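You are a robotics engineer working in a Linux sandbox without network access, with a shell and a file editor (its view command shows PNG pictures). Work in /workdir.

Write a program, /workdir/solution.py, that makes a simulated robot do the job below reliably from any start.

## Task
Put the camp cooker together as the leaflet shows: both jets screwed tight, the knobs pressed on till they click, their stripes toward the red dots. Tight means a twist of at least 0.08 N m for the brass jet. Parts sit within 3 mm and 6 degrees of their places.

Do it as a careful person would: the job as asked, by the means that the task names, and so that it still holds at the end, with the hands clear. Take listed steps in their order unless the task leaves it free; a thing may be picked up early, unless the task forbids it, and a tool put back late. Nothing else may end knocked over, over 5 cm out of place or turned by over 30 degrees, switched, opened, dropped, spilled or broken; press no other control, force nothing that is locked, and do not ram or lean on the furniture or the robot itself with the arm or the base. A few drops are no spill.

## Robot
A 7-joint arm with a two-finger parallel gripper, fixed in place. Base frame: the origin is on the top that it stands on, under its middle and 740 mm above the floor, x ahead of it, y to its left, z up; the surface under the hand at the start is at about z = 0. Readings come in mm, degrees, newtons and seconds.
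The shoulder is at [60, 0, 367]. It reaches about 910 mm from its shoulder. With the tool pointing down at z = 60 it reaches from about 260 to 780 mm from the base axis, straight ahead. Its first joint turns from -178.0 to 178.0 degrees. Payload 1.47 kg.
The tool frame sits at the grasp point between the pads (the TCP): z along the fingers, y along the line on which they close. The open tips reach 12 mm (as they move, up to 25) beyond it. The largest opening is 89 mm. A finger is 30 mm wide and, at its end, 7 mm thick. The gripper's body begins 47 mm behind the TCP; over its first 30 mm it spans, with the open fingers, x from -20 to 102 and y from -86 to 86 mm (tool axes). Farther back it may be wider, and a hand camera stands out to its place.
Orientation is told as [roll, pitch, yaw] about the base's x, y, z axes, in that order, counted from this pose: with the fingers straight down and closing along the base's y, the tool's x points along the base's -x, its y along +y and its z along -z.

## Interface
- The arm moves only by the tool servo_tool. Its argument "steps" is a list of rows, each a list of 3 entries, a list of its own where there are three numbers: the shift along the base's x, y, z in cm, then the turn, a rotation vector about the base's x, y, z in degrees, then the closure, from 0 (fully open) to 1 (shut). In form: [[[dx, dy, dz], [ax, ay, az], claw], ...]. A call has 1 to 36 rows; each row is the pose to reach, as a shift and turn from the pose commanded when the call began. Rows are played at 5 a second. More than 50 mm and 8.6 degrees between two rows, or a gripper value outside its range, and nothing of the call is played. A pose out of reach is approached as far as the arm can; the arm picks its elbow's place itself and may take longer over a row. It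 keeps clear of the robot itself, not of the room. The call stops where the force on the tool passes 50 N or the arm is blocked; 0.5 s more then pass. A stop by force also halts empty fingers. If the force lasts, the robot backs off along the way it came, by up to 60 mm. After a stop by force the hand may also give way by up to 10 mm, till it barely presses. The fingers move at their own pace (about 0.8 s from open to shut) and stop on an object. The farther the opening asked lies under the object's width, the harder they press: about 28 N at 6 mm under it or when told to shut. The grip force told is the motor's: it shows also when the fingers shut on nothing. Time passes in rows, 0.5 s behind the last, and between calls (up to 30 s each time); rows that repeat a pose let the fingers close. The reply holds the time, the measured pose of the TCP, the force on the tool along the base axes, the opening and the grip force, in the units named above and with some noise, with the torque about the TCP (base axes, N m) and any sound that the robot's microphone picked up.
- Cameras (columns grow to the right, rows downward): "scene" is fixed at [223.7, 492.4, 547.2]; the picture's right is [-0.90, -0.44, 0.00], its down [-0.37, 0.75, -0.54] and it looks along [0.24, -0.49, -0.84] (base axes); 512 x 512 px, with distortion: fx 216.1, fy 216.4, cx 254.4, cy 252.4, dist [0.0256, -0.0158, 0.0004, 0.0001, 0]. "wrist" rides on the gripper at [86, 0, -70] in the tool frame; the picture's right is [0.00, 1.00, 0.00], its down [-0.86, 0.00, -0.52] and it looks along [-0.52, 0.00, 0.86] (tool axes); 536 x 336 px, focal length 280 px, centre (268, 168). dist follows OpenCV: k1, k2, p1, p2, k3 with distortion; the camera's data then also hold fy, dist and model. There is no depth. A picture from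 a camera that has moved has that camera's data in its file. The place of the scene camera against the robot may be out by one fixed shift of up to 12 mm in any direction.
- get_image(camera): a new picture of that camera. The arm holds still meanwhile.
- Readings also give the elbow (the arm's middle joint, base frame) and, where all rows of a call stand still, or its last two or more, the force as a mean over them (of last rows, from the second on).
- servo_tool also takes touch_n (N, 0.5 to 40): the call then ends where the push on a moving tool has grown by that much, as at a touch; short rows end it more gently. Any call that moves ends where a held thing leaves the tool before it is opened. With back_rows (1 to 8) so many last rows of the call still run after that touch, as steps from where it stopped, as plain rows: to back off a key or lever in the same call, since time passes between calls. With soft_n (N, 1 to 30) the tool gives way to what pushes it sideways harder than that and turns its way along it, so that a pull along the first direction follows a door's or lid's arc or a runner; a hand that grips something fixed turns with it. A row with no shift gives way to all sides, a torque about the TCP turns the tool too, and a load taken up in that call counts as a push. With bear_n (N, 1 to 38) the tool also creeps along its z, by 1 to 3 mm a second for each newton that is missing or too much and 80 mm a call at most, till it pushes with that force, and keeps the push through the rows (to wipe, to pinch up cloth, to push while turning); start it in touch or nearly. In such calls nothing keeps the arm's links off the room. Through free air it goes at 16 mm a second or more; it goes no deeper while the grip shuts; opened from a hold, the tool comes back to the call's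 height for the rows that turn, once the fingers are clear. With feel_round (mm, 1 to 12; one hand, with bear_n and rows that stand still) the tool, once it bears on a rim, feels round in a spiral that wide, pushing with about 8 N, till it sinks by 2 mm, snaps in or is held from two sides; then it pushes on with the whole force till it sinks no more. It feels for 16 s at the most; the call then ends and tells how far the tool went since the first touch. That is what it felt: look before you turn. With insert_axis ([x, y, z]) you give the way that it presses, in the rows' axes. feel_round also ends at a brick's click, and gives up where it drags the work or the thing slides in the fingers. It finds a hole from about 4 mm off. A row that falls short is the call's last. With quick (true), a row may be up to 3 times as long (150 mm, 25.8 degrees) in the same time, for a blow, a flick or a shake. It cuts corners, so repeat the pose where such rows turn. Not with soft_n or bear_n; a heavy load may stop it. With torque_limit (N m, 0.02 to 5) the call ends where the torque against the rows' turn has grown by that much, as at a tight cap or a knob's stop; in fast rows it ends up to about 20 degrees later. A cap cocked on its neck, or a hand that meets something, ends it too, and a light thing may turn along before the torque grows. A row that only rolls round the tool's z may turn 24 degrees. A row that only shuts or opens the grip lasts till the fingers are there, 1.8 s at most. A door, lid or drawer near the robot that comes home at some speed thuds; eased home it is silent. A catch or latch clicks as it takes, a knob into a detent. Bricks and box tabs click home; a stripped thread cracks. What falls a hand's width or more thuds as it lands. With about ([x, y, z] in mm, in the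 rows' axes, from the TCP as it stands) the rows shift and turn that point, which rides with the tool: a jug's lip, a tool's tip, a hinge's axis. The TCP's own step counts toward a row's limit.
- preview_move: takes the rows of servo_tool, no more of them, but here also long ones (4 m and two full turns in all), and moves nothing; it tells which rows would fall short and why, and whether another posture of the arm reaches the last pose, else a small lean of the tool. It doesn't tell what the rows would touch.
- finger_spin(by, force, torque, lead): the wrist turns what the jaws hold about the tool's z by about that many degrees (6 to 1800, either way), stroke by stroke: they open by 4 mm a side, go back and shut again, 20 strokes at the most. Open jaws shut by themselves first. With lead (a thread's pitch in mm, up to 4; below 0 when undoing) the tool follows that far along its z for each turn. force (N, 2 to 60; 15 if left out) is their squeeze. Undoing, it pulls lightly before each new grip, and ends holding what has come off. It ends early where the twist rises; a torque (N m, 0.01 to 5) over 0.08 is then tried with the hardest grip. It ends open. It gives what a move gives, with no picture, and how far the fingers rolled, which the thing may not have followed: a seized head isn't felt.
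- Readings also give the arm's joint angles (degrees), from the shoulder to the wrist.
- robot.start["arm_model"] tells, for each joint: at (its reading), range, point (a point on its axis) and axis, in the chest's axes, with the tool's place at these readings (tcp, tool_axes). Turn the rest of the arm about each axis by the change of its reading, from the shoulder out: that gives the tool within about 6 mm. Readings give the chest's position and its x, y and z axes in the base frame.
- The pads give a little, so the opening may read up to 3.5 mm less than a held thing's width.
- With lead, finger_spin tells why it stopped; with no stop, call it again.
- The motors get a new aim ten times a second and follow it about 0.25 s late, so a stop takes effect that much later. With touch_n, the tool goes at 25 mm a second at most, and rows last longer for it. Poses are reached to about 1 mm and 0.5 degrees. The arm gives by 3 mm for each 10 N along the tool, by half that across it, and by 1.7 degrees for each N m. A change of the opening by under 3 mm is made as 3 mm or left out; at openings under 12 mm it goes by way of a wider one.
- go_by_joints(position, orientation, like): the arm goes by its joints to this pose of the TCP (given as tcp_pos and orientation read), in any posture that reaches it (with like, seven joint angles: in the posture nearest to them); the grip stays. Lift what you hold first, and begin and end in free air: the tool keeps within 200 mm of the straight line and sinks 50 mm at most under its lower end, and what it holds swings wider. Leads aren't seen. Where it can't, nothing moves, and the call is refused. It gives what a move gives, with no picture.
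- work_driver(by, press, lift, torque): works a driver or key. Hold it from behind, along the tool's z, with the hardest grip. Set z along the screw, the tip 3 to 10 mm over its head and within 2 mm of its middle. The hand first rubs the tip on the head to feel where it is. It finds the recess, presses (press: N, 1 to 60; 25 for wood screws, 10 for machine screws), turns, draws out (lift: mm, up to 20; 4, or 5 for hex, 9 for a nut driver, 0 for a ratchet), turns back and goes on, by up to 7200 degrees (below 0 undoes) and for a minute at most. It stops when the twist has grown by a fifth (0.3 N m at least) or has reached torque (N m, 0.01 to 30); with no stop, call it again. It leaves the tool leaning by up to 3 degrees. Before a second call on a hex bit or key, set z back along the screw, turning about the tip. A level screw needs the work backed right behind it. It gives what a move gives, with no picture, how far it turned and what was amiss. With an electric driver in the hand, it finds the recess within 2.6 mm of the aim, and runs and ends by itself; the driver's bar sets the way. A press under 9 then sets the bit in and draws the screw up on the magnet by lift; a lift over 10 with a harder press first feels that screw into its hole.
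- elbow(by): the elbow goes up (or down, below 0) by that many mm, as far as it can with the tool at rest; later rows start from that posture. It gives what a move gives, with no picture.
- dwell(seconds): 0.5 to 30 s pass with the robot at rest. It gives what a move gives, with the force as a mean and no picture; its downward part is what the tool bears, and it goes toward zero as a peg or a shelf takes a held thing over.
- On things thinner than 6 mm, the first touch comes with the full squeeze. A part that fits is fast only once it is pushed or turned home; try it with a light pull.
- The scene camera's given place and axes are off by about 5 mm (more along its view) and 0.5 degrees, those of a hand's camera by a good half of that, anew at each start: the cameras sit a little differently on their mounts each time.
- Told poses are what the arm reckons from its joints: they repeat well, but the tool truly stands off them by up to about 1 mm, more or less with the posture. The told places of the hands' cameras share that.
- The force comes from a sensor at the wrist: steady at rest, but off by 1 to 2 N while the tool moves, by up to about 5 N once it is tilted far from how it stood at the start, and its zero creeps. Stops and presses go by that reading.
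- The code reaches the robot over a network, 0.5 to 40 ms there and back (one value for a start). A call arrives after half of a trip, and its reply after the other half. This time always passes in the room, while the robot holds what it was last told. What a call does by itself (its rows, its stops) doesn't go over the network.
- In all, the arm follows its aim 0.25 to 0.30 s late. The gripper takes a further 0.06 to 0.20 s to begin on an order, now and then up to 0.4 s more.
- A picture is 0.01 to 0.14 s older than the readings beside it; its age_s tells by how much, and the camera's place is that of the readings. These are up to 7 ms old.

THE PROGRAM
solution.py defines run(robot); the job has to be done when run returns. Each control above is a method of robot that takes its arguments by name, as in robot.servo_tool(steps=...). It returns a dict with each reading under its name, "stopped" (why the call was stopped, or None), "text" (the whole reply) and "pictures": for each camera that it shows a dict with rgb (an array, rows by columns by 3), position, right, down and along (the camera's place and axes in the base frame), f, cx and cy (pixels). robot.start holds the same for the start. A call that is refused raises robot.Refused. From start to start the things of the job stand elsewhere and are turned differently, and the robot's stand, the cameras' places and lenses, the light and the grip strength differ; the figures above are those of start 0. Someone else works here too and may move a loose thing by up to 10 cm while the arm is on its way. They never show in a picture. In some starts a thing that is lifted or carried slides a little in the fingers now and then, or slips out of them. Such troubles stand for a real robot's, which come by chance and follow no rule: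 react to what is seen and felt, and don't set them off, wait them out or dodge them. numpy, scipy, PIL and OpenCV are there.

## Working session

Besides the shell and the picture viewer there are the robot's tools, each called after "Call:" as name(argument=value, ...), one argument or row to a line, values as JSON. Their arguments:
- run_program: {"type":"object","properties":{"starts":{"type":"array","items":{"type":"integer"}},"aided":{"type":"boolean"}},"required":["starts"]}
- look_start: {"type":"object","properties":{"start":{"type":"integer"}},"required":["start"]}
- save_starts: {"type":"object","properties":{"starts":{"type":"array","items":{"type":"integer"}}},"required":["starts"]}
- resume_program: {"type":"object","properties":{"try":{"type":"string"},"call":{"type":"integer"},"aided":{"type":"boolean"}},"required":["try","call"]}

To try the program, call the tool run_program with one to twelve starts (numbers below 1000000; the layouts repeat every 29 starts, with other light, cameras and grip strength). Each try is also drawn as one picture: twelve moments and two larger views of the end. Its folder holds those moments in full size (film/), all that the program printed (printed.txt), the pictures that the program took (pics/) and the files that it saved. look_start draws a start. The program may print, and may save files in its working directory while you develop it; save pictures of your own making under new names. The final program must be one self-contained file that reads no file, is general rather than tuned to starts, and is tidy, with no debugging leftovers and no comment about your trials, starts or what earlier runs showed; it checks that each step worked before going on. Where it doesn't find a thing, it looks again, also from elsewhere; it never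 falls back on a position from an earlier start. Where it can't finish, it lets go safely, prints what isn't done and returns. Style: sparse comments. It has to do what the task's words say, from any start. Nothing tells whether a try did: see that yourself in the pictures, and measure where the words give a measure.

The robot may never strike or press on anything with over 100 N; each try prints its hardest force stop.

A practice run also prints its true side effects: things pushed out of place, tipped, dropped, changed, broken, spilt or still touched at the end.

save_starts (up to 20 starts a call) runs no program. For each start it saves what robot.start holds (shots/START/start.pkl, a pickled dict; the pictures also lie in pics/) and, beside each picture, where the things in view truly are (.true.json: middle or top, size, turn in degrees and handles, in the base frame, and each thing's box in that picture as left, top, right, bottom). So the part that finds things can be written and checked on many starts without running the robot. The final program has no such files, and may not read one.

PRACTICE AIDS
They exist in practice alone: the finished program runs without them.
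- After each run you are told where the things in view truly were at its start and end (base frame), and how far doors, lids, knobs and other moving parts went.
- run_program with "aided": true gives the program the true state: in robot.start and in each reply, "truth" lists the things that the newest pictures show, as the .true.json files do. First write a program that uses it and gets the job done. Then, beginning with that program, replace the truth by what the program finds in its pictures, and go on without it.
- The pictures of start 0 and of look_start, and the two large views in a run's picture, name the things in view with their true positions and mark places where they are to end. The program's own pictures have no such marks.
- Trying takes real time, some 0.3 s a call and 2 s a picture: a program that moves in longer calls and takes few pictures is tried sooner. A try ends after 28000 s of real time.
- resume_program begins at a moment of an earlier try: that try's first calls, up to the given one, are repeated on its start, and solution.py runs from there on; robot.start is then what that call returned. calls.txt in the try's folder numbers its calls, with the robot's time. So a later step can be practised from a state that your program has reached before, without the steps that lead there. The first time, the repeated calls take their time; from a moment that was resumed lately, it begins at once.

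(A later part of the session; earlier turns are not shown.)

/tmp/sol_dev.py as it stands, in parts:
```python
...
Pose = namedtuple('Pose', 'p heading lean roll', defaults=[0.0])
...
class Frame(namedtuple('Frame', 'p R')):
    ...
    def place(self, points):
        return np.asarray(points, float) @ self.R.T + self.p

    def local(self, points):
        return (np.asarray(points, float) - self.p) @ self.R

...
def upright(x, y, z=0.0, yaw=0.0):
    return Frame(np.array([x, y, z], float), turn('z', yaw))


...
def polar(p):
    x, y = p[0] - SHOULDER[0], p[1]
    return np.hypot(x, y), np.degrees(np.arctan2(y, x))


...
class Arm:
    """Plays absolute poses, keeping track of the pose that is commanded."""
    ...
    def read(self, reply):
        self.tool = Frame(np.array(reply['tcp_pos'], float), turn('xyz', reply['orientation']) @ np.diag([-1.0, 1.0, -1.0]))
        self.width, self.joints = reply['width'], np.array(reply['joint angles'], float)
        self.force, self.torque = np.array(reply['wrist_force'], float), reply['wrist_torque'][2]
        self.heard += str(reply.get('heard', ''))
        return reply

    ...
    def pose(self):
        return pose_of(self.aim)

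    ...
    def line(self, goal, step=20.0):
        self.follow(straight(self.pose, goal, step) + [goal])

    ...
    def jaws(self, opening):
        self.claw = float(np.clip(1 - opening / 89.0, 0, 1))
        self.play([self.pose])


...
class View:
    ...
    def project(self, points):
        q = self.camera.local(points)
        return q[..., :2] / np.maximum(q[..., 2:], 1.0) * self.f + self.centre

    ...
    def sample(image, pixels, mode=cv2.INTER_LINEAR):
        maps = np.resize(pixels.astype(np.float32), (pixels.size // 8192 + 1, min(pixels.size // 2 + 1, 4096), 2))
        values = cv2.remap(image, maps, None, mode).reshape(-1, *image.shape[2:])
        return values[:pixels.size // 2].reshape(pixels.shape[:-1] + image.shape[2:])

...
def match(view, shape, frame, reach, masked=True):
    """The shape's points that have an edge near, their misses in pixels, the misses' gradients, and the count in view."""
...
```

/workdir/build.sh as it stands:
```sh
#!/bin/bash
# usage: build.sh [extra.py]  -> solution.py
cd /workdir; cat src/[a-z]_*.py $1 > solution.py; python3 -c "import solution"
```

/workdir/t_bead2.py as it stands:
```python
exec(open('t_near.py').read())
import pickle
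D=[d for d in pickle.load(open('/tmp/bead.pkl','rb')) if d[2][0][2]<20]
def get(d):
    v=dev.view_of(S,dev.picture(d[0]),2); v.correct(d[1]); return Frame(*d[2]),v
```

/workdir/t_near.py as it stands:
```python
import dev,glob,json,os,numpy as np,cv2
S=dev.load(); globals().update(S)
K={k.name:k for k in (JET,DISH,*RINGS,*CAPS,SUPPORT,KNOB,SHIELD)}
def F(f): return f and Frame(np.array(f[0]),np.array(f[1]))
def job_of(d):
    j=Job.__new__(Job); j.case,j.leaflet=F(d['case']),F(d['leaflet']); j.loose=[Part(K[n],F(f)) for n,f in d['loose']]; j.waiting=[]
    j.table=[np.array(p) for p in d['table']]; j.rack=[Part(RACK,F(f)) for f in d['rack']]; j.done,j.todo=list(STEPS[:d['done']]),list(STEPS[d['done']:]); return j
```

```bash
cd /workdir; ./py <<'E'
exec(open('t_bead2.py').read())
def new(frame, view, mode, k):
    (end, side, _), shifts = np.sign(frame.local(view.camera.p)), np.arange(-28, 14, 0.1)
    points = frame.place(np.stack(np.broadcast_arrays(end*(70+shifts[:,None]), -side*np.arange(-2, 8, 0.1), 80.5),-1))
    red, green, _ = np.log(view.sample(view.rgb, view.project(points)) + 20).T
    t=green-red; ref=np.median(t[-10:])
    th=ref+k if mode==0 else ref+k*(np.percentile(t,95)-ref)
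    breadth = 0.1 * (t > th).sum(0)
    return end * shifts[np.cumsum(np.sign(breadth - np.median(breadth[:100]) + 1.4)).argmax()]
G=[(d,*get(d)) for d in D if abs(d[4][0])<16]
for mode,k in ((0,.3),(0,.35),(0,.4),(1,.35),(1,.4),(1,.45)):
  o=[]
  for dy in (-2,-1,0,1,2):
    e=np.array([new(f*upright(0,dy),v,mode,k)-d[4][0] for d,f,v in G])
    o.append('%.2f/%.2f/%.1f/%d'%(np.median(e),e.std(),abs(e).max(),(abs(e)>2).sum()))
  print(mode,k,*o,sep='   ')
E
```

```text
0   0.3   -0.10/0.54/1.4/0   -0.20/0.53/1.9/0   -0.20/0.53/1.6/0   -0.30/0.56/1.7/0   -0.20/0.83/7.3/1
0   0.35   -0.10/0.58/1.8/0   -0.30/0.54/1.9/0   -0.30/0.54/1.8/0   -0.30/0.57/1.8/0   -0.30/0.85/7.5/1
0   0.4   -0.20/0.60/2.2/1   -0.30/0.55/2.2/1   -0.30/0.56/2.2/1   -0.30/0.58/2.2/1   -0.30/0.88/7.8/2
1   0.35   -0.10/0.56/1.5/0   -0.30/0.54/1.9/0   -0.30/0.53/1.7/0   -0.30/1.15/11.4/1   -0.30/1.39/12.6/2
1   0.4   -0.20/0.61/2.0/0   -0.30/0.55/2.0/0   -0.30/0.56/2.1/1   -0.30/0.58/2.1/1   -0.30/1.44/13.3/2
1   0.45   -0.30/0.62/2.2/1   -0.40/0.55/2.2/2   -0.40/0.56/2.2/1   -0.40/0.58/2.2/1   -0.30/0.86/7.5/2
```

```bash
cd /workdir; ./build.sh && cp -r src src_bak16 && wc solution.py && python3 -m pyflakes solution.py 2>&1 | head; grep -n -i "truth\|open(\|_log\|drill\|debug\|start [0-9]" solution.py | head; tail -5 solution.py
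```

```text
  2062  13400 105283 solution.py
python3.13: No module named pyflakes
        job.arm.jaws(job.arm.width + 15)
    with suppress(robot.Refused):
        job.arm.play(rise(job.arm.pose, 300))
    if job.todo:
        print('Not done:', ', '.join(kind.name for kind, _ in job.todo), f'({trouble})' if trouble else '')
```

Call:
run_program(
  starts=[181],
)

```text
start 181: the program ran to its end; ended at 1176 s after 999 calls; force stops 0; side effects: none; picture: runs/125_start181/film.png
truly, at the start (base frame, mm): cooker case middle [295.0, 206.0, 39.0], turned 92.0 degrees; drip dish middle [123.0, 615.0, 7.0], turned -114.0 degrees; large burner ring middle [425.0, -232.0, 17.0], turned 164.0 degrees; large burner cap middle [159.0, -140.0, 8.0], turned 10.0 degrees; pan support middle [75.0, 337.0, 31.0], turned 122.0 degrees; drip dish middle [477.0, -88.0, 7.0], turned 84.0 degrees; small burner ring middle [295.0, -46.0, 17.0], turned 114.0 degrees; small burner cap middle [376.0, -77.0, 8.0], turned 41.0 degrees; pan support middle [537.0, -253.0, 31.0], turned 178.0 degrees; wind shield middle [242.0, 502.0, 49.0], turned -80.0 degrees; wind shield middle [284.0, 509.0, 49.0], turned -80.0 degrees; wind shield middle [325.0, 517.0, 49.0], turned -80.0 degrees; wind shield middle [366.0, 524.0, 49.0], turned -80.0 degrees; gas knob middle [232.0, -202.0, 13.0], turned -59.0 degrees; gas knob middle [215.0, -49.0, 13.0], turned 84.0 degrees; shield rack middle [303.0, 513.0, 13.0], turned -80.0 degrees
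truly, at the end (base frame, mm): cooker case middle [294.0, 205.0, 39.0], turned 92.0 degrees; drip dish middle [123.0, 615.0, 7.0], turned -114.0 degrees; large burner ring middle [425.0, -232.0, 17.0], turned 164.0 degrees; large burner cap middle [159.0, -140.0, 8.0], turned 10.0 degrees; pan support middle [75.0, 337.0, 31.0], turned 122.0 degrees; drip dish middle [477.0, -88.0, 7.0], turned 84.0 degrees; small burner ring middle [295.0, -46.0, 17.0], turned 114.0 degrees; small burner cap middle [376.0, -77.0, 8.0], turned 41.0 degrees; pan support middle [537.0, -253.0, 31.0], turned 178.0 degrees; wind shield middle [242.0, 502.0, 49.0], turned -80.0 degrees; wind shield middle [284.0, 509.0, 49.0], turned -80.0 degrees; wind shield middle [325.0, 517.0, 49.0], turned -80.0 degrees; wind shield middle [366.0, 524.0, 49.0], turned -80.0 degrees; brass jet middle [280.0, 278.0, 76.0], turned 40.0 degrees; gas knob middle [232.0, -202.0, 13.0], turned -59.0 degrees; brass jet middle [285.0, 118.0, 76.0], turned 19.0 degrees
Trying again: the jet does not get tight
Trying again: out of reach
Trying again: out of reach
Trying again: out of reach
Trying again: out of reach
Trying again: out of reach
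Trying again: out of reach
Trying again: out of reach
Trying again: out of reach
Trying again: out of reach
Trying again: out of reach
Trying again: out of reach
Trying again: out of reach
Trying again: out of reach
Trying again: out of reach
Trying again: out of reach
Trying again: out of reach
Trying again: out of reach
Trying again: out of reach
Trying again: out of reach
Trying again: out of reach
Trying again: out of reach
Trying again: out of reach
Not done: brass jet, drip dish, drip dish, large burner ring, small burner ring, large burner cap, small burner cap, pan support, pan support, gas knob, gas knob, wind shield, wind shield, wind shield, wind shield (out of reach)
```

View /workdir/runs/125_start181/film.png

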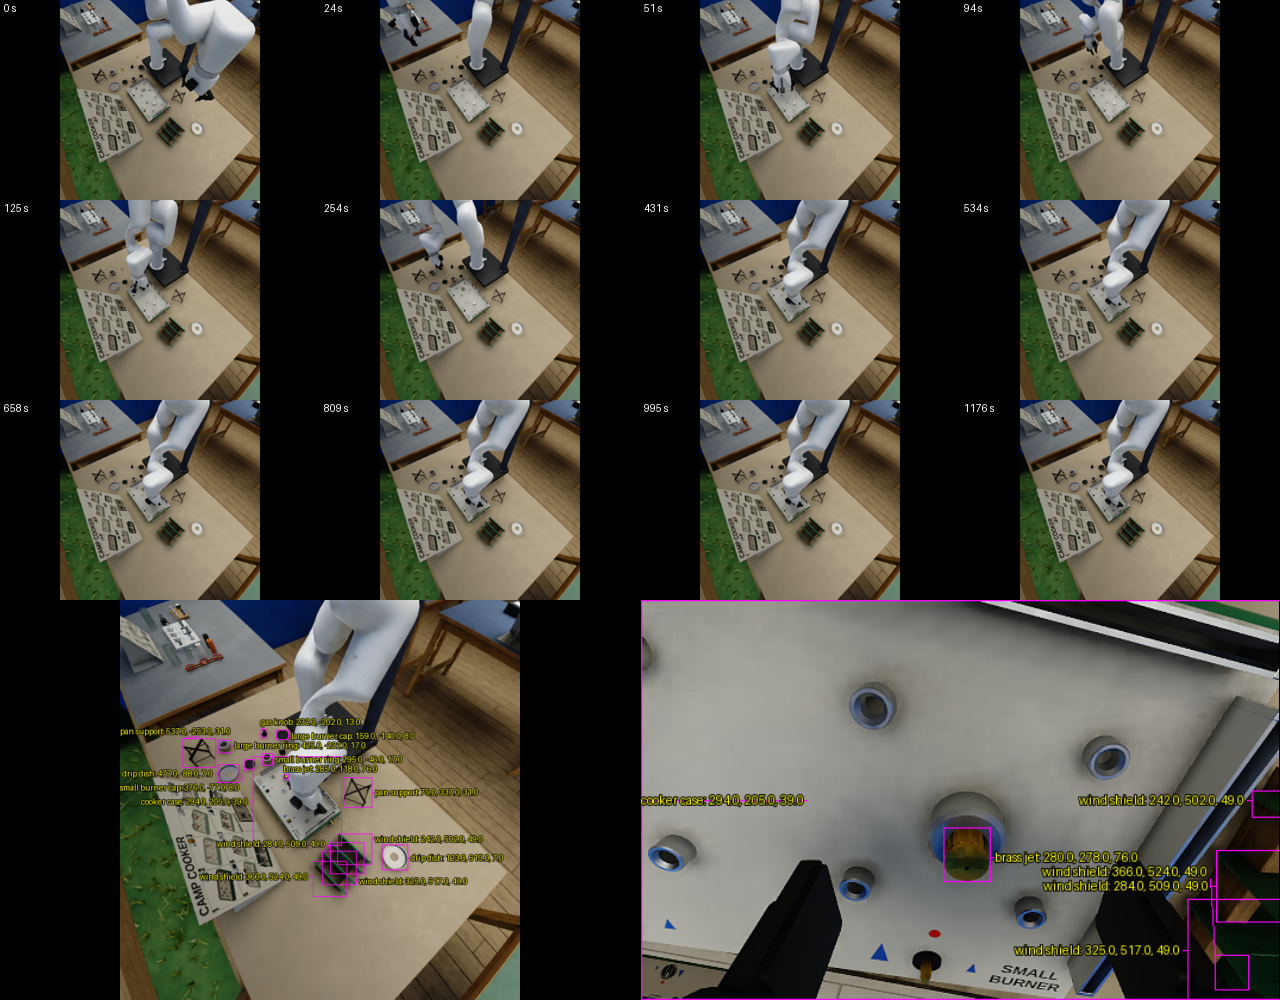

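```bash
cd /workdir; head -3 runs/125_start181/calls.txt; grep -n "finger_spin" runs/125_start181/calls.txt | cut -c1-250; sed -n 55,125p runs/125_start181/calls.txt | cut -c1-200; tail -30 runs/125_start181/calls.txt | cut -c1-200; ls runs/125_start181/pics | grep png | tr '\n' ' '
```

```text
1 0.8 s servo_tool
2 2.0 s servo_tool
3 4.6 s go_by_joints
77:77 175.4 s finger_spin
80:80 226.1 s finger_spin
83:83 240.6 s finger_spin
110:110 347.9 s finger_spin
113:113 409.0 s finger_spin
116:116 430.8 s finger_spin
119:119 453.0 s finger_spin
122:122 475.0 s finger_spin
55 94.7 s go_by_joints
56 95.5 s servo_tool
57 97.0 s servo_tool
58 97.1 s get_image
59 98.7 s servo_tool
60 100.7 s servo_tool
61 101.8 s servo_tool
62 102.6 s servo_tool
63 102.6 s get_image
64 103.6 s servo_tool
65 107.2 s servo_tool
66 110.0 s servo_tool
67 111.2 s go_by_joints
68 112.0 s servo_tool
69 115.3 s servo_tool
70 116.6 s go_by_joints
71 117.3 s servo_tool
72 117.4 s get_image
73 118.8 s servo_tool
74 124.7 s servo_tool
75 125.8 s servo_tool
76 126.8 s servo_tool
77 175.4 s finger_spin
78 176.2 s servo_tool
79 177.2 s servo_tool
80 226.1 s finger_spin
81 226.9 s servo_tool
82 227.9 s servo_tool
83 240.6 s finger_spin
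84 241.4 s servo_tool
85 242.3 s servo_tool
86 243.3 s servo_tool
87 244.5 s servo_tool
88 245.5 s servo_tool
89 246.4 s servo_tool
90 247.8 s servo_tool
91 250.0 s servo_tool
92 252.6 s servo_tool
93 252.6 s get_image
94 254.3 s servo_tool
95 256.2 s servo_tool
96 257.4 s servo_tool
97 258.2 s servo_tool
98 258.2 s get_image
99 259.2 s servo_tool
100 263.5 s servo_tool
101 267.1 s servo_tool
102 270.4 s servo_tool
103 271.6 s go_by_joints
104 272.4 s servo_tool
105 272.4 s get_image
106 273.6 s servo_tool
107 280.9 s servo_tool
108 281.9 s servo_tool
109 282.8 s servo_tool
110 347.9 s finger_spin
111 348.6 s servo_tool
112 349.6 s servo_tool
113 409.0 s finger_spin
114 409.8 s servo_tool
115 410.8 s servo_tool
116 430.8 s finger_spin
117 432.0 s servo_tool
118 432.9 s servo_tool
119 453.0 s finger_spin
120 454.0 s servo_tool
121 454.9 s servo_tool
122 475.0 s finger_spin
123 476.4 s servo_tool
124 477.1 s servo_tool
125 477.9 s servo_tool
970 1153.9 s servo_tool
971 1154.7 s servo_tool
972 1155.4 s servo_tool
973 1156.2 s servo_tool
974 1157.0 s servo_tool
975 1157.8 s servo_tool
976 1158.5 s servo_tool
977 1159.3 s servo_tool
978 1160.1 s servo_tool
979 1160.9 s servo_tool
980 1161.6 s servo_tool
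981 1162.4 s servo_tool
982 1163.2 s servo_tool
983 1164.0 s servo_tool
984 1164.7 s servo_tool
985 1165.5 s servo_tool
986 1166.3 s servo_tool
987 1167.0 s servo_tool
988 1167.8 s servo_tool
989 1168.6 s servo_tool
990 1169.4 s servo_tool
991 1170.2 s servo_tool
992 1170.9 s servo_tool
993 1171.7 s servo_tool
994 1172.5 s servo_tool
995 1173.2 s servo_tool
996 1174.0 s servo_tool
997 1174.8 s servo_tool
998 1175.6 s servo_tool
999 1176.3 s servo_tool
000_scene.png 000_wrist.png 006_wrist.png 009_wrist.png 013_wrist.png 016_wrist.png 020_wrist.png 023_wrist.png 027_wrist.png 031_wrist.png 034_wrist.png 038_wrist.png 044_wrist.png 050_wrist.png 055_wrist.png 059_wrist.png 070_wrist.png 076_wrist.png 087_wrist.png 112_wrist.png 118_wrist.png 126_wrist.png 172_wrist.png 185_wrist.png 197_wrist.png 209_wrist.png 245_wrist.png 257_wrist.png 270_wrist.png 282_wrist.png 318_wrist.png 330_wrist.png 343_wrist.png 355_wrist.png 391_wrist.png 403_wrist.png 415_wrist.png 428_wrist.png 463_wrist.png 476_wrist.png 488_wrist.png 500_wrist.png 536_wrist.png 548_wrist.png 560_wrist.png 573_wrist.png 608_wrist.png 620_wrist.png 633_wrist.png 645_wrist.png 
```

```bash
cd /workdir; cat src/a_arm.py
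```

```text
"""Assemble the camp cooker with the hand's camera and the wrist's force sensor.

Lengths are in mm and angles in degrees. A tool pose is a point, a heading (the side
that the hand's camera stands out to), a lean about the closing line, toward the camera,
and a roll to the side.
"""
from collections import namedtuple
from contextlib import suppress

import cv2
import numpy as np
from scipy.ndimage import gaussian_filter1d
from scipy.optimize import least_squares
from scipy.sparse import diags
from scipy.sparse.csgraph import dijkstra
from scipy.spatial.transform import Rotation

UP = np.array([0.0, 0.0, 1.0])
SHOULDER = np.array([60.0, 0.0, 367.0])
POST = np.array([-110.0, 160.0, 0.0])
Pose = namedtuple('Pose', 'p heading lean roll', defaults=[0.0])


class Trouble(Exception):
    """A step did not work."""


class Lost(Trouble):
    """Things are not where they were seen."""


class Frame(namedtuple('Frame', 'p R')):
    """A place and its axes."""

    def place(self, points):
        return np.asarray(points, float) @ self.R.T + self.p

    def local(self, points):
        return (np.asarray(points, float) - self.p) @ self.R

    def __mul__(self, other):
        return Frame(self.place(other.p), self.R @ other.R)

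    def inverse(self):
        return Frame(-self.p @ self.R, self.R.T)

    @property
    def yaw(self):
        return np.degrees(np.arctan2(self.R[1, 0], self.R[0, 0]))

    @property
    def tilt(self):
        return np.degrees(np.arccos(min(self.R[2, 2], 1.0)))


def upright(x, y, z=0.0, yaw=0.0):
    return Frame(np.array([x, y, z], float), turn('z', yaw))


def close_to(a, b, shift, swing):
    change = a.inverse() * b
    return np.linalg.norm(change.p) < shift and abs(change.yaw) < swing


def wrap(angle, period=360.0):
    return (angle + period / 2) % period - period / 2


def turn(axis, angle):
    return Rotation.from_euler(axis, angle, degrees=True).as_matrix()


def unit(angle):
    return np.array([np.cos(np.radians(angle)), np.sin(np.radians(angle)), 0.0])


def axes(heading, lean, roll=0.0):
    return turn('ZYX', [heading, lean, roll]) @ np.diag([1.0, -1.0, -1.0])


def polar(p):
    x, y = p[0] - SHOULDER[0], p[1]
    return np.hypot(x, y), np.degrees(np.arctan2(y, x))


def from_polar(radius, bearing, z):
    return SHOULDER * [1, 1, 0] + radius * unit(bearing) + z * UP


def twist(pose):
    """The roll of the last joint that a pose needs, roughly."""
    return wrap(pose.heading - polar(pose.p)[1])


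def facing(bearing):
    """The base's frame, turned about the first joint."""
    return upright(SHOULDER[0], 0, 0, bearing) * upright(-SHOULDER[0], 0)


def dodge(pose):
    """How far the elbow has to swing aside for the arm to reach round the stand's post."""
    return max(polar(pose.p)[1] - 88, 0.0)


def raised(pose, dz):
    return shifted(pose, dz * UP)


def shifted(pose, way):
    return pose._replace(p=pose.p + way)


def backed(pose, length):
    return shifted(pose, -length * tool_at(pose).R[:, 2])


def wrist_point(pose):
    """Where the sixth joint stands when the elbow is upright."""
    z = tool_at(pose).R[:, 2]
    top = pose.p - 247 * z
    out = unit(polar(top)[1])
    out = out - z * (out @ z)
    return top - 76 * out / np.linalg.norm(out)


def strain(pose):
    """By how much a pose is too near or too far, bends the wrist back, or brings the arm too close to the stand's post."""
    wrist, z = wrist_point(pose), tool_at(pose).R[:, 2]
    (radius, bearing), span = polar(wrist), np.linalg.norm(wrist - SHOULDER)
    rise = np.arctan2(wrist[2] - SHOULDER[2], radius) + np.arccos(np.clip((span ** 2 - 34700) / (595 * span), -1, 1))
    elbow = from_polar(298 * np.cos(rise), bearing, SHOULDER[2] + 298 * np.sin(rise))
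    tool_pitch, forearm_pitch = (np.degrees(np.arctan2(way @ unit(bearing), -way[2])) for way in (z, wrist - elbow))
    to_post = min(np.linalg.norm((p - POST)[:2]) for p in (facing(-dodge(pose)).place(elbow), wrist))
    return max(0.0, 146 - radius, span - 625, (125 - to_post) / 2, 5 * (tool_pitch - forearm_pitch - 66))


def eased(pose):
    """The pose, shifted outward or inward till the arm takes it without strain."""
    step = unit(polar(pose.p)[1]) * (3 if polar(wrist_point(pose))[0] < 380 else -3)
    for _ in range(100):
        if strain(pose) == 0:
            break
        pose = shifted(pose, step)
    return pose


def tool_at(pose):
    return Frame(pose.p, axes(*pose[1:]))


def pose_of(tool):
    return Pose(tool.p.copy(), *Rotation.from_matrix(tool.R @ np.diag([1, -1, -1])).as_euler('ZYX', degrees=True))


def straight(a, b, step):
    swing = wrap(np.subtract(b[1:], a[1:]))
    n = int(max(np.linalg.norm(b.p - a.p) / step, np.abs(swing).sum() / 8)) + 1
    return [Pose(a.p + (b.p - a.p) * t, *(a[1:] + swing * t)) for t in np.arange(1, n + 1) / n]


class Arm:
    """Plays absolute poses, keeping track of the pose that is commanded."""

    def __init__(self, robot):
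        self.robot = robot
        self.claw, self.heard, self.cramped = 0.0, '', False
        self.read(robot.start)
        self.aim = self.tool

    def read(self, reply):
        self.tool = Frame(np.array(reply['tcp_pos'], float), turn('xyz', reply['orientation']) @ np.diag([-1.0, 1.0, -1.0]))
        self.width, self.joints = reply['width'], np.array(reply['joint angles'], float)
        self.force, self.torque = np.array(reply['wrist_force'], float), reply['wrist_torque'][2]
        self.heard += str(reply.get('heard', ''))
        return reply

    @property
    def pose(self):
        return pose_of(self.aim)

    def through(self, poses, step):
        return [row for a, b in zip([self.pose] + poses, poses) for row in straight(a, b, step)]

    def play(self, poses, **options):
        """Returns why the arm stopped, or None."""
        tools = [tool_at(pose) for pose in self.through(poses, 48)]
        for first in range(0, len(tools), 36):
            rows = [[((tool.p - self.aim.p) / 10).tolist(), Rotation.from_matrix(tool.R @ self.aim.R.T).as_rotvec(degrees=True).tolist(),
                     self.claw] for tool in tools[first:first + 36]]
            reply = self.read(self.robot.servo_tool(steps=rows, **options))
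            self.aim = tools[first + len(rows) - 1]
            if reply['stopped'] or 'out of reach' in reply['text']:
                self.aim, self.cramped = self.tool, not reply['stopped']
                return reply['stopped'] or 'out of reach'
        return None

    def follow(self, poses):
        stopped = self.play(poses)
        if stopped:
            raise Trouble(stopped)

    def line(self, goal, step=20.0):
        self.follow(straight(self.pose, goal, step) + [goal])

    def touch(self, goal, step=2.0, force=4.0):
        """Moves toward the goal, and tells whether something was in the way."""
        return self.play(straight(self.pose, goal, step), touch_n=force) is not None

    def wipe(self, goal):
        """Moves to the goal while bearing down lightly."""
        self.play([self.pose] * 4 + straight(self.pose, goal, 3), bear_n=6, insert_axis=[0, 0, -1])
        self.aim = self.tool

    def feel(self):
        """Bears down lightly and feels round for a hole; tells whether it found one."""
        rows = [[[0, 0, 0], [0, 0, 0], self.claw]] * 2
        reply = self.read(self.robot.servo_tool(steps=rows, bear_n=9, feel_round=4, insert_axis=[0, 0, -1]))
        self.aim = self.tool
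        return 'sank' in (reply['stopped'] or '')

    def hop(self, pose, like=None):
        """Goes by the joints, so that the elbow ends as upright as the post allows."""
        orientation = Rotation.from_matrix(tool_at(pose).R @ np.diag([-1, 1, -1])).as_euler('xyz', degrees=True)
        aside = dodge(pose)
        like = like or [polar(pose.p)[1] - aside, -20, aside, 140, -aside, 50, aside - twist(pose)]
        reply = self.read(self.robot.go_by_joints(position=pose.p.tolist(), orientation=orientation.tolist(), like=like))
        self.aim = self.tool if reply['stopped'] else tool_at(pose)
        if reply['stopped']:
            raise Trouble(reply['stopped'])
        self.follow([pose])

    def set_elbow(self, aside):
        """Not with the hand rolled aside: a move by the joints could swing it wide."""
        first, second, third, *rest = self.joints.tolist()
        if abs(third - aside) > 14 and abs(self.pose.roll) < 5:
            with suppress(self.robot.Refused):
                self.hop(self.pose, [first + third - aside, second, aside, *rest])

    def glide(self, way, step):
        """Follows a way round the robot; the elbow sags sideways in swings and turns, and is set right again."""
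        rows = self.through(way, step)
        while rows:
            start = self.pose
            swung = [abs(polar(row.p)[1] - polar(start.p)[1]) > 35 or abs(dodge(row) - dodge(start)) > 15
                     or abs(twist(row) - twist(start)) > polar(row.p)[0] / 4 for row in rows]
            count = swung.index(True) + 1 if any(swung) else len(rows)
            self.follow(rows[:count])
            self.set_elbow(max(dodge(row) for row in rows[count - 1:]))
            rows = rows[count:]

    def untangle(self):
        """Brings the arm back to its usual posture if it has left it; drawing the hand outward frees the elbow from the post."""
        askew = abs(self.joints[2] - dodge(self.pose)) > 35 or abs(self.joints[4]) > 85 or self.pose.lean < -35
        for _ in range(5 * bool(self.cramped or askew)):
            blocked = self.play(rise(self.pose, 200))
            (radius, bearing), self.cramped = polar(self.tool.p), False
            if not blocked:
                with suppress(self.robot.Refused):
                    return self.hop(eased(Pose(from_polar(max(radius, 340), bearing, 240), bearing, 0.0)))
            self.touch(shifted(self.pose, 35 * np.sign(450 - radius) * unit(bearing) + 10 * UP), 8)

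    def jaws(self, opening):
        self.claw = float(np.clip(1 - opening / 89.0, 0, 1))
        self.play([self.pose])
```

```bash
cd /workdir; cat > /tmp/x.py <<'E'


def run(robot):
    def show(tag, r): print(tag, r['t'], r['tcp_pos'], r['orientation'], r['joint angles'], r['elbow'], r.get('fingers rolled'), r.get('strokes'), r['wrist_torque'], '|', r.get('stopped'))
    arm = Arm(robot); show('start', robot.start); arm.claw = 1 - 25 / 89
    for tips in (9, 7.5, 6.5, 6.5):
        if tips < 9:
            arm.jaws(25)
            arm.line(Pose(np.array([*arm.pose.p[:2], z0 + tips]), arm.pose.heading, 0.0))
        else: z0 = arm.pose.p[2] - 9
        r = arm.read(robot.finger_spin(by=720, lead=1.0, torque=0.12)); show('spin', r)
        arm.aim, arm.claw = arm.tool, 1 - arm.width / 89
    print(r['text'])
    arm.jaws(40)
    for way in ([0,0,3],[0,0,10],[3,3,1],[-3,-3,1],[3,-3,1],[-3,3,1]):
        print(way, robot.preview_move(steps=[[way,[0,0,0],arm.claw]])['text'][:400])
    for by in (20, 60):
        try: r = robot.elbow(by=by); show('elbow', r); print(r['text'][-250:])
        except robot.Refused as e: print('refused', e)
E
./build.sh /tmp/x.py
```

```text
(no output)
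```

Call:
resume_program(
  try="125_start181",
  call=109,
)

```text
start 181: the program ran to its end; ended at 451 s after 19 calls; force stops 0; side effects: none; picture: runs/126_start181/film.png
truly, at the start (base frame, mm): cooker case middle [295.0, 206.0, 39.0], turned 92.0 degrees; drip dish middle [123.0, 615.0, 7.0], turned -114.0 degrees; large burner ring middle [425.0, -232.0, 17.0], turned 164.0 degrees; large burner cap middle [159.0, -140.0, 8.0], turned 10.0 degrees; pan support middle [75.0, 337.0, 31.0], turned 122.0 degrees; drip dish middle [477.0, -88.0, 7.0], turned 84.0 degrees; small burner ring middle [295.0, -46.0, 17.0], turned 114.0 degrees; small burner cap middle [376.0, -77.0, 8.0], turned 41.0 degrees; pan support middle [537.0, -253.0, 31.0], turned 178.0 degrees; wind shield middle [242.0, 502.0, 49.0], turned -80.0 degrees; wind shield middle [284.0, 509.0, 49.0], turned -80.0 degrees; wind shield middle [325.0, 517.0, 49.0], turned -80.0 degrees; wind shield middle [366.0, 524.0, 49.0], turned -80.0 degrees; gas knob middle [232.0, -202.0, 13.0], turned -59.0 degrees; gas knob middle [215.0, -49.0, 13.0], turned 84.0 degrees; shield rack middle [303.0, 513.0, 13.0], turned -80.0 degrees
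truly, at the end (base frame, mm): cooker case middle [294.0, 205.0, 39.0], turned 92.0 degrees; drip dish middle [123.0, 615.0, 7.0], turned -114.0 degrees; large burner ring middle [425.0, -232.0, 17.0], turned 164.0 degrees; large burner cap middle [159.0, -140.0, 8.0], turned 10.0 degrees; pan support middle [75.0, 337.0, 31.0], turned 122.0 degrees; drip dish middle [477.0, -88.0, 7.0], turned 84.0 degrees; small burner ring middle [295.0, -46.0, 17.0], turned 114.0 degrees; small burner cap middle [376.0, -77.0, 8.0], turned 41.0 degrees; pan support middle [537.0, -253.0, 31.0], turned 178.0 degrees; wind shield middle [242.0, 502.0, 49.0], turned -80.0 degrees; wind shield middle [284.0, 509.0, 49.0], turned -80.0 degrees; wind shield middle [325.0, 517.0, 49.0], turned -80.0 degrees; wind shield middle [366.0, 524.0, 49.0], turned -80.0 degrees; brass jet middle [280.0, 278.0, 76.0], turned 131.0 degrees; gas knob middle [232.0, -202.0, 13.0], turned -59.0 degrees; brass jet middle [285.0, 118.0, 76.0], turned 19.0 degrees
 720.0 7 [0.11, -0.11, 0.0] | None
spin 427.8 [280.7, 277.1, 99.3] [0.2, -0.9, 14.3] [128.3, 30.6, -67.6, 148.6, 59.4, 32.5, 175.0] [-4.9, 161.0, 609.0] 0.0 3 [0.12, -0.12, 0.02] | the arm has no room for the strokes
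spin 447.9 [281.2, 277.2, 100.0] [0.1, -0.2, 13.8] [127.9, 30.7, -67.9, 148.1, 58.7, 33.6, 175.6] [-4.0, 160.7, 608.9] 0.0 3 [0.09, -0.11, 0.02] | the arm has no room for the strokes
t: 447.9
tcp_pos: [281.2, 277.2, 100.0]
orientation: [0.1, -0.2, 13.8]
wrist_force: [-0.8, -0.5, -0.4]
wrist_torque: [0.09, -0.11, 0.02]
width: 15.7
finger_force: 28.2
joint angles: [127.9, 30.7, -67.9, 148.1, 58.7, 33.6, 175.6]
elbow: [-4.0, 160.7, 608.9]
chest position: [-0.1, -0.0, 367.1]
chest axes: [[1.0, 0.0, 0.0], [0.0, 1.0, 0.0], [0.0, 0.0, 1.0]]
fingers rolled: 0.0
strokes: 3
stopped: the arm has no room for the strokes
[0, 0, 3] would fall short: row 1 (row 1: the arm would meet the robot's body; short by 30.0 mm and 0.0 degrees; another posture of the arm reaches the last pose)
[0, 0, 10] would fall short: row 1 (row 1: the arm would meet the robot's body; short by 100.0 mm and 0.0 degrees; another posture of the arm reaches the last pose)
[3, 3, 1] would fall short: row 1 (row 1: the arm would meet the robot's body; short by 44.0 mm and 0.0 degrees; another posture of the arm reaches the last pose)
[-3, -3, 1] would fall short: row 1 (row 1: the arm would meet the robot's body; short by 44.0 mm and 0.0 degrees; another posture of the arm reaches the last pose)
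[3, -3, 1] every row is in reach
[-3, 3, 1] would fall short: row 1 (row 1: the arm would meet the robot's body; short by 44.0 mm and 0.0 degrees; another posture of the arm reaches the last pose)
elbow 450.1 [281.2, 277.2, 100.0] [0.1, -0.2, 13.8] [127.9, 30.7, -67.9, 148.1, 58.7, 33.6, 175.6] [-4.0, 160.7, 608.9] None None [0.08, -0.11, 0.0] | None
rist_torque: [0.08, -0.11, 0.0]
width: 39.7
finger_force: 0.1
joint angles: [127.9, 30.7, -67.9, 148.1, 58.7, 33.6, 175.6]
elbow: [-4.0, 160.7, 608.9]
chest position: [-0.1, -0.0, 367.1]
chest axes: [[1.0, 0.0, 0.0], [0.0, 1.0, 0.0], [0.0, 0.0, 1.0]]
elbow 451.0 [281.2, 277.2, 100.0] [0.1, -0.2, 13.8] [127.9, 30.7, -67.9, 148.1, 58.7, 33.6, 175.6] [-4.0, 160.7, 608.9] None None [0.08, -0.11, 0.0] | None
ce: 0.0
joint angles: [127.9, 30.7, -67.9, 148.1, 58.7, 33.6, 175.6]
elbow: [-4.0, 160.7, 608.9]
out of reach, approached as far as the arm can: row 1
chest position: [-0.1, -0.0, 367.1]
chest axes: [[1.0, 0.0, 0.0], [0.0, 1.0, 0.0], [0.0, 0.0, 1.0]]
```

```bash
cd /workdir; head -5 runs/126_start181/printed.txt; grep -h "spin \[" runs/*/log.txt | awk '{print}' | sed 's/.*spin //' | python3 -c "
import sys,re,collections
C=collections.Counter()
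for l in sys.stdin:
    m=re.match(r'\[.*?\] (.*) (-?[\d.]+) (\d+) \[',l)
    if m: C[(m[1][:50], m[3] if m[1]=='None' else '')]+=1
for k,v in sorted(C.items()): print(k,v)
"; grep -n "^JET" -A4 src/e_parts.py; cat src/g_room.py | sed -n 58,200p
```

```text
start 282.8 [280.5, 277.7, 102.9] [0.1, 0.0, -127.3] [47.1, 8.5, 4.1, 152.7, -2.2, 18.8, 0.5] [122.0, 72.0, 649.0] None None [0.0, -0.02, 0.0] | None
spin 344.2 [281.1, 277.2, 102.1] [0.9, -0.1, 22.6] [118.5, 20.3, -59.9, 150.1, 45.6, 25.8, 175.2] [40.0, 133.1, 633.0] 569.0 11 [0.07, -0.06, -0.02] | None
spin 406.0 [280.8, 277.1, 99.6] [0.2, -0.9, 14.1] [128.4, 30.5, -67.7, 148.6, 59.3, 32.5, 175.1] [-5.0, 159.9, 609.0] 720.0 7 [0.11, -0.11, 0.0] | None
spin 427.8 [280.7, 277.1, 99.3] [0.2, -0.9, 14.3] [128.3, 30.6, -67.6, 148.6, 59.4, 32.5, 175.0] [-4.9, 161.0, 609.0] 0.0 3 [0.12, -0.12, 0.02] | the arm has no room for the strokes
spin 447.9 [281.2, 277.2, 100.0] [0.1, -0.2, 13.8] [127.9, 30.7, -67.9, 148.1, 58.7, 33.6, 175.6] [-4.0, 160.7, 608.9] 0.0 3 [0.09, -0.11, 0.02] | the arm has no room for the strokes
('None', '5') 46
('None', '6') 217
('None', '7') 19
('None', '8') 1
('the force on the tool passed its limit at 120 N (t', '') 1
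('the force on the tool passed its limit at 185 N (t', '') 1
('the force on the tool passed its limit at 50 N (th', '') 1
('the force on the tool passed its limit at 98 N (th', '') 1
('the grip shut on nothing', '') 1
('the jaws are shut, and hold nothing', '') 4
('the twist at the wrist rose to the torque asked fo', '') 242
96:JET = Kind('brass jet', jet_shape, (8,), 13, 0, 8, [Hold(0, 0, 2.5, 0, 16, 8)], Sketch('yellow', 0.4, 7, spokes(4, 13), [0]))
97:JET.leans = [0]
98-DISH = Kind('drip dish', dish_shape, (45,), 14, 0, 14, [Hold(0, y, 4.5, 0, 5, 0) for y in (42.5, -42.5)],
99-            Sketch('pale', 0.1, 4, spokes(21, 10) + spokes(36, 54), [0]))
100-RINGS = ring('large burner ring', 27), ring('small burner ring', 22)
101-CAPS = cap('large burner cap', 29), cap('small burner cap', 24)
def side_look(shield):
    """A pose from which both ends of a shield and one of its faces show."""
    bearing = polar(shield.p)[1]
    heading = bearing + wrap(shield.yaw + 90 - bearing, 180)
    return Pose(shield.p + 160 * UP - 45 * unit(heading), heading, 0.0)


def reaching_gap(blocks, pose, hand, lift):
    """The gap round a hand whose fingertips may reach under the stand's plate, which is the first block, and lift there."""
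    points, way = tool_at(pose).place(hand), tool_at(pose).R[:, 2]
    drawn_back = points + np.outer(np.maximum(UNDER_PLATE - lift - points[:, 2], 0) / way[2], way)
    return min(gap(blocks[1:], points), gap(blocks[:1], drawn_back))


def outside(pose, points):
    """The pose, shifted outward till the points that ride with the tool can rise past the stand's plate."""
    while gap(np.array(STAND_BLOCKS[:1]), tool_at(pose).place(points)) < 6:
        pose = shifted(pose, 2 * unit(polar(pose.p)[1]))
    return pose


def best_spin(kind, hold, frame, lean, blocks, lift):
    """The cheapest way round to take or leave a part at the frame, as (cost, spin)."""
    hand, best = hand_points(hold.width + kind.slack), (np.inf, 0)
    for spin in range(0, 360, kind.symmetry or 10):
        pose = grasp_pose(hold, frame, spin, lean)
        tight = max(strain(pose), strain(raised(pose, lift)))
        cost = (twist(pose) / 90) ** 2 + tight
        if abs(twist(pose)) < 155 and tight < 25 and cost < best[0]:
            room = reaching_gap(blocks, pose, hand, 30)
            if room > 1:
                best = min(best, (cost + max(0, 12 - room) ** 2 / 5, spin))
    return best


Plan = namedtuple('Plan', 'cost part seat hold lean take leave')


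def plan_move(part, seat, blocks, holds, leans):
    """The cheapest hold, lean and turns that bring the part to the seat."""
    best = Plan(np.inf, part, seat, None, 0, 0, 0)
    for lean in leans:
        for hold in holds:
            cost = abs(lean) / 3 + (lean / 12) ** 2
            if cost < best.cost:
                taking, take = best_spin(part.kind, hold, part.frame, lean, blocks, 10)
                leaving, leave = best_spin(part.kind, hold, seat, lean, blocks, part.kind.entry + 5)
                if cost + taking + leaving < best.cost:
                    best = Plan(cost + taking + leaving, part, seat, hold, lean, take, leave)
    return best


def plan_seating(part, seat, blocks):
    return plan_move(part, seat, blocks, part.kind.holds, part.kind.leans)


def free_spots(table, blocks, start):
    """Spots among the known places on the table, the roomiest, handiest and nearest first, as (cost, spot)."""
    hull = cv2.convexHull(np.array(table, np.float32)[:, :2].copy())
    spots = [from_polar(radius, bearing, 0) for radius in range(300, 640, 30) for bearing in range(-160, 89, 4)]
    patch = np.vstack([circle(radius, 0, 16)[:, :3] for radius in (0, 25, 50)])
    return sorted(((40 - gap(blocks, patch + spot) + (abs(polar(spot)[0] - 380) + np.linalg.norm(spot - start)) / 20, spot)
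                   for spot in spots if cv2.pointPolygonTest(hull, spot[:2].tolist(), False) > 0), key=lambda s: s[0])


def plan_detour(part, seat, blocks, table):
    """Sets the part down on a free spot, turned so that it can be seated from there."""
    best = Plan(np.inf, part, seat, None, 0, 0, 0)
    for count, (_, spot) in enumerate(free_spots(table, blocks, part.frame.p)[:12]):
        if count >= 3 and best.hold:
            break
        for yaw in (90, -90):
            rest = upright(*spot, polar(spot)[1] + yaw)
            if gap(blocks, rest.place(part.kind.points)) > 15:
                plan = plan_move(part, rest, blocks, part.kind.holds + part.kind.spare_holds, LEANS)
                cost = plan.cost + plan_seating(Part(part.kind, rest), seat, blocks).cost + DETOUR
                if cost < best.cost:
                    best = plan._replace(cost=cost)
    return best


def rise(pose, z):
    """Poses that go up to the height z, or as straight up as the arm can."""
    top = raised(pose, max(z - pose.p[2], 0))
    return [eased(q) for q in straight(pose, top, 20) + [top]]


# A gait: the length of a row, the clearance over things and over the table, and how widely and keenly things are avoided.
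Gait = namedtuple('Gait', 'step over floor berth care')
EMPTY, LADEN = Gait(45, 35, 75, 90, 0.1), Gait(22, 12, 38, 12, 1.0)


def clear_height(pose, points, blocks, gait):
    """The least height at which the points are clear of the table and of all blocks near by."""
    for limit in (-np.inf, 0):
        placed = tool_at(eased(pose)).place(points)
        beside, above = distances(blocks, placed)
        need = gait.over - above[beside < 0.6 * gait.step]
        pose = raised(pose, need.max(initial=max(gait.floor - placed[:, 2].min(), limit)))
    return pose.p[2]


def track(a, b, blocks, margin, care):
    """A smooth curve over the table from a to b; the more care, the farther it goes round things."""
    xs, ys = np.arange(40, 760, 10), np.arange(-720, 720, 10)
    local = np.array([(x, y, 0) for x in xs for y in ys], float)
    cells = facing((polar(a)[1] + polar(b)[1]) / 2).place(local)
    beside, above = distances(blocks, cells)
    height, radius = (-above * (beside < margin)).max(1), polar(cells.T)[0]
    toll = 1 + care * (2 * (height > 0) + np.minimum(height, 150) / 25) + np.maximum(270 - radius, 0) / 10 + np.maximum(radius - 500, 0) / 30
    toll += np.maximum(270 - np.linalg.norm(cells - POST, axis=1), 0) / 10
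    toll[np.abs(local[:, 1]) > 690] = 1e6
    steps = [(i, j) for i in range(-2, 3) for j in range(-2, 3) if np.gcd(i, j) == 1]
    graph = diags([toll * np.hypot(i, j) for i, j in steps], [i * len(ys) + j for i, j in steps], (len(cells), len(cells)))
    first, last = (np.linalg.norm(cells[:, :2] - p[:2], axis=1).argmin() for p in (a, b))
    _, onward = dijkstra(graph, indices=last, return_predecessors=True)
    curve = [a[:2]]
    while first != last:
        first = onward[first]
        curve.append(cells[first, :2])
    return np.vstack([a[:2], gaussian_filter1d(np.array(curve[:-1] + [b[:2]]), 1.5, axis=0, mode='nearest')[1:-1], b[:2]])


def route(start, goal, centre, points, blocks, gait):
    """Poses that take the hand's points from start to goal, following the height of what lies under the centre's track."""
    a, b = (tool_at(q).place(centre) for q in (start, goal))
    curve = track(a, b, blocks, gait.berth, gait.care)
    along = np.cumsum([0, *np.linalg.norm(np.diff(curve, axis=0), axis=1) + 1e-6])
    first, last = (np.array([twist(q) + polar(q.p)[1] - polar(p)[1], q.lean, q.roll]) for q, p in ((start, a), (goal, b)))
    times = np.linspace(0, 1, int(max(1.2 * along[-1] / gait.step, np.linalg.norm(last - first) / 7)) + 2)
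    poses = []
    for t in times:
        p = np.array([*(np.interp(t * along[-1], along, c) for c in curve.T), gait.floor])
        angles = first + t * (last - first) + [polar(p)[1], 0, 0]
        poses.append(Pose(p - axes(*angles) @ centre, *angles))
    heights = np.array([clear_height(q, points, blocks, gait) for q in poses])
    heights[[0, -1]] = np.maximum(heights[[0, -1]], [start.p[2], goal.p[2]])
    apart = np.abs(np.subtract.outer(*[np.arange(len(times))] * 2))
    heights = (heights - 0.9 * gait.step * np.maximum(apart - 1, 0)).max(1)
    way = [eased(raised(q, z - q.p[2])) for q, z in zip(poses, heights)]
    return rise(start, heights[0]) + way[1:] + rise(goal, heights[-1])[::-1] + [goal, goal]
```

```bash
cd /workdir; cat > /tmp/x.py <<'E'


def run(robot):
    def show(tag, r): print(tag, r['t'], r['tcp_pos'][2], r['orientation'], np.round(r['joint angles']).astype(int).tolist(), r.get('fingers rolled'), r.get('strokes'), (r.get('stopped') or '')[:20])
    arm = Arm(robot); arm.claw = 1 - 25 / 89
    for tw, by in ((90, 120), (90, 240), (90, 360), (45, 240), (0, 120), (0, 240)):
        arm.jaws(25)
        arm.line(Pose(arm.pose.p, polar(arm.pose.p)[1], 0.0))
        arm.line(Pose(arm.pose.p, polar(arm.pose.p)[1] + tw, 0.0)); print(tw, by, arm.joints.round().astype(int).tolist())
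        r = arm.read(robot.finger_spin(by=by, lead=1.0, torque=0.12)); show(' >', r)
        arm.aim, arm.claw = arm.tool, 1 - arm.width / 89
E
./build.sh /tmp/x.py
```

```text
(no output)
```

Call:
resume_program(
  try="125_start181",
  call=109,
)

```text
start 181: the program crashed; ended at 355 s after 18 calls; force stops 0; side effects: none; picture: runs/127_start181/film.png
truly, at the start (base frame, mm): cooker case middle [295.0, 206.0, 39.0], turned 92.0 degrees; drip dish middle [123.0, 615.0, 7.0], turned -114.0 degrees; large burner ring middle [425.0, -232.0, 17.0], turned 164.0 degrees; large burner cap middle [159.0, -140.0, 8.0], turned 10.0 degrees; pan support middle [75.0, 337.0, 31.0], turned 122.0 degrees; drip dish middle [477.0, -88.0, 7.0], turned 84.0 degrees; small burner ring middle [295.0, -46.0, 17.0], turned 114.0 degrees; small burner cap middle [376.0, -77.0, 8.0], turned 41.0 degrees; pan support middle [537.0, -253.0, 31.0], turned 178.0 degrees; wind shield middle [242.0, 502.0, 49.0], turned -80.0 degrees; wind shield middle [284.0, 509.0, 49.0], turned -80.0 degrees; wind shield middle [325.0, 517.0, 49.0], turned -80.0 degrees; wind shield middle [366.0, 524.0, 49.0], turned -80.0 degrees; gas knob middle [232.0, -202.0, 13.0], turned -59.0 degrees; gas knob middle [215.0, -49.0, 13.0], turned 84.0 degrees; shield rack middle [303.0, 513.0, 13.0], turned -80.0 degrees
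truly, at the end (base frame, mm): cooker case middle [294.0, 205.0, 39.0], turned 91.0 degrees; drip dish middle [123.0, 615.0, 7.0], turned -114.0 degrees; large burner ring middle [425.0, -232.0, 17.0], turned 164.0 degrees; large burner cap middle [159.0, -140.0, 8.0], turned 10.0 degrees; pan support middle [75.0, 337.0, 31.0], turned 122.0 degrees; drip dish middle [477.0, -88.0, 7.0], turned 84.0 degrees; small burner ring middle [295.0, -46.0, 17.0], turned 114.0 degrees; small burner cap middle [376.0, -77.0, 8.0], turned 41.0 degrees; pan support middle [537.0, -253.0, 31.0], turned 178.0 degrees; wind shield middle [242.0, 502.0, 49.0], turned -80.0 degrees; wind shield middle [284.0, 509.0, 49.0], turned -80.0 degrees; wind shield middle [325.0, 517.0, 49.0], turned -80.0 degrees; wind shield middle [366.0, 524.0, 49.0], turned -80.0 degrees; brass jet middle [281.0, 278.0, 77.0], turned 84.0 degrees; gas knob middle [232.0, -202.0, 13.0], turned -59.0 degrees; brass jet middle [285.0, 118.0, 76.0], turned 19.0 degrees
90 120 [32, 9, 17, 152, -9, 19, -83]
 > 295.6 102.7 [0.0, 0.0, -158.6] [42, 9, 8, 153, -4, 19, 33] 120.0 2 
90 240 [23, 10, 26, 153, -13, 19, -80]
 > 309.9 102.1 [-0.1, -0.3, 82.0] [58, 9, -6, 153, 3, 18, 148] 240.0 2 
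90 360 [19, 10, 30, 152, -15, 19, -79]
 > 337.5 101.4 [-0.2, -0.3, 141.2] [45, 9, 6, 153, -2, 18, 91] 360.0 3 
45 240 [24, 10, 25, 152, -14, 19, -35]
 > 353.1 100.7 [-0.1, -0.3, 36.7] [100, 13, -44, 152, 27, 20, 175] 240.0 2 
Traceback (most recent call last):
  File "solution.py", line 2070, in run
    arm.line(Pose(arm.pose.p, polar(arm.pose.p)[1], 0.0))
    ~~~~~~~~^^^^^^^^^^^^^^^^^^^^^^^^^^^^^^^^^^^^^^^^^^^^^
  File "solution.py", line 203, in line
    self.follow(straight(self.pose, goal, step) + [goal])
    ~~~~~~~~~~~^^^^^^^^^^^^^^^^^^^^^^^^^^^^^^^^^^^^^^^^^^
  File "solution.py", line 200, in follow
    raise Trouble(stopped)
<run_path>.Trouble: out of reach
```

```bash
cd /workdir; cat runs/127_start181/printed.txt
```

```text
90 120 [32, 9, 17, 152, -9, 19, -83]
 > 295.6 102.7 [0.0, 0.0, -158.6] [42, 9, 8, 153, -4, 19, 33] 120.0 2 
90 240 [23, 10, 26, 153, -13, 19, -80]
 > 309.9 102.1 [-0.1, -0.3, 82.0] [58, 9, -6, 153, 3, 18, 148] 240.0 2 
90 360 [19, 10, 30, 152, -15, 19, -79]
 > 337.5 101.4 [-0.2, -0.3, 141.2] [45, 9, 6, 153, -2, 18, 91] 360.0 3 
45 240 [24, 10, 25, 152, -14, 19, -35]
 > 353.1 100.7 [-0.1, -0.3, 36.7] [100, 13, -44, 152, 27, 20, 175] 240.0 2 
Traceback (most recent call last):
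  File "solution.py", line 2070, in run
    arm.line(Pose(arm.pose.p, polar(arm.pose.p)[1], 0.0))
    ~~~~~~~~^^^^^^^^^^^^^^^^^^^^^^^^^^^^^^^^^^^^^^^^^^^^^
  File "solution.py", line 203, in line
    self.follow(straight(self.pose, goal, step) + [goal])
    ~~~~~~~~~~~^^^^^^^^^^^^^^^^^^^^^^^^^^^^^^^^^^^^^^^^^^
  File "solution.py", line 200, in follow
    raise Trouble(stopped)
<run_path>.Trouble: out of reach
```

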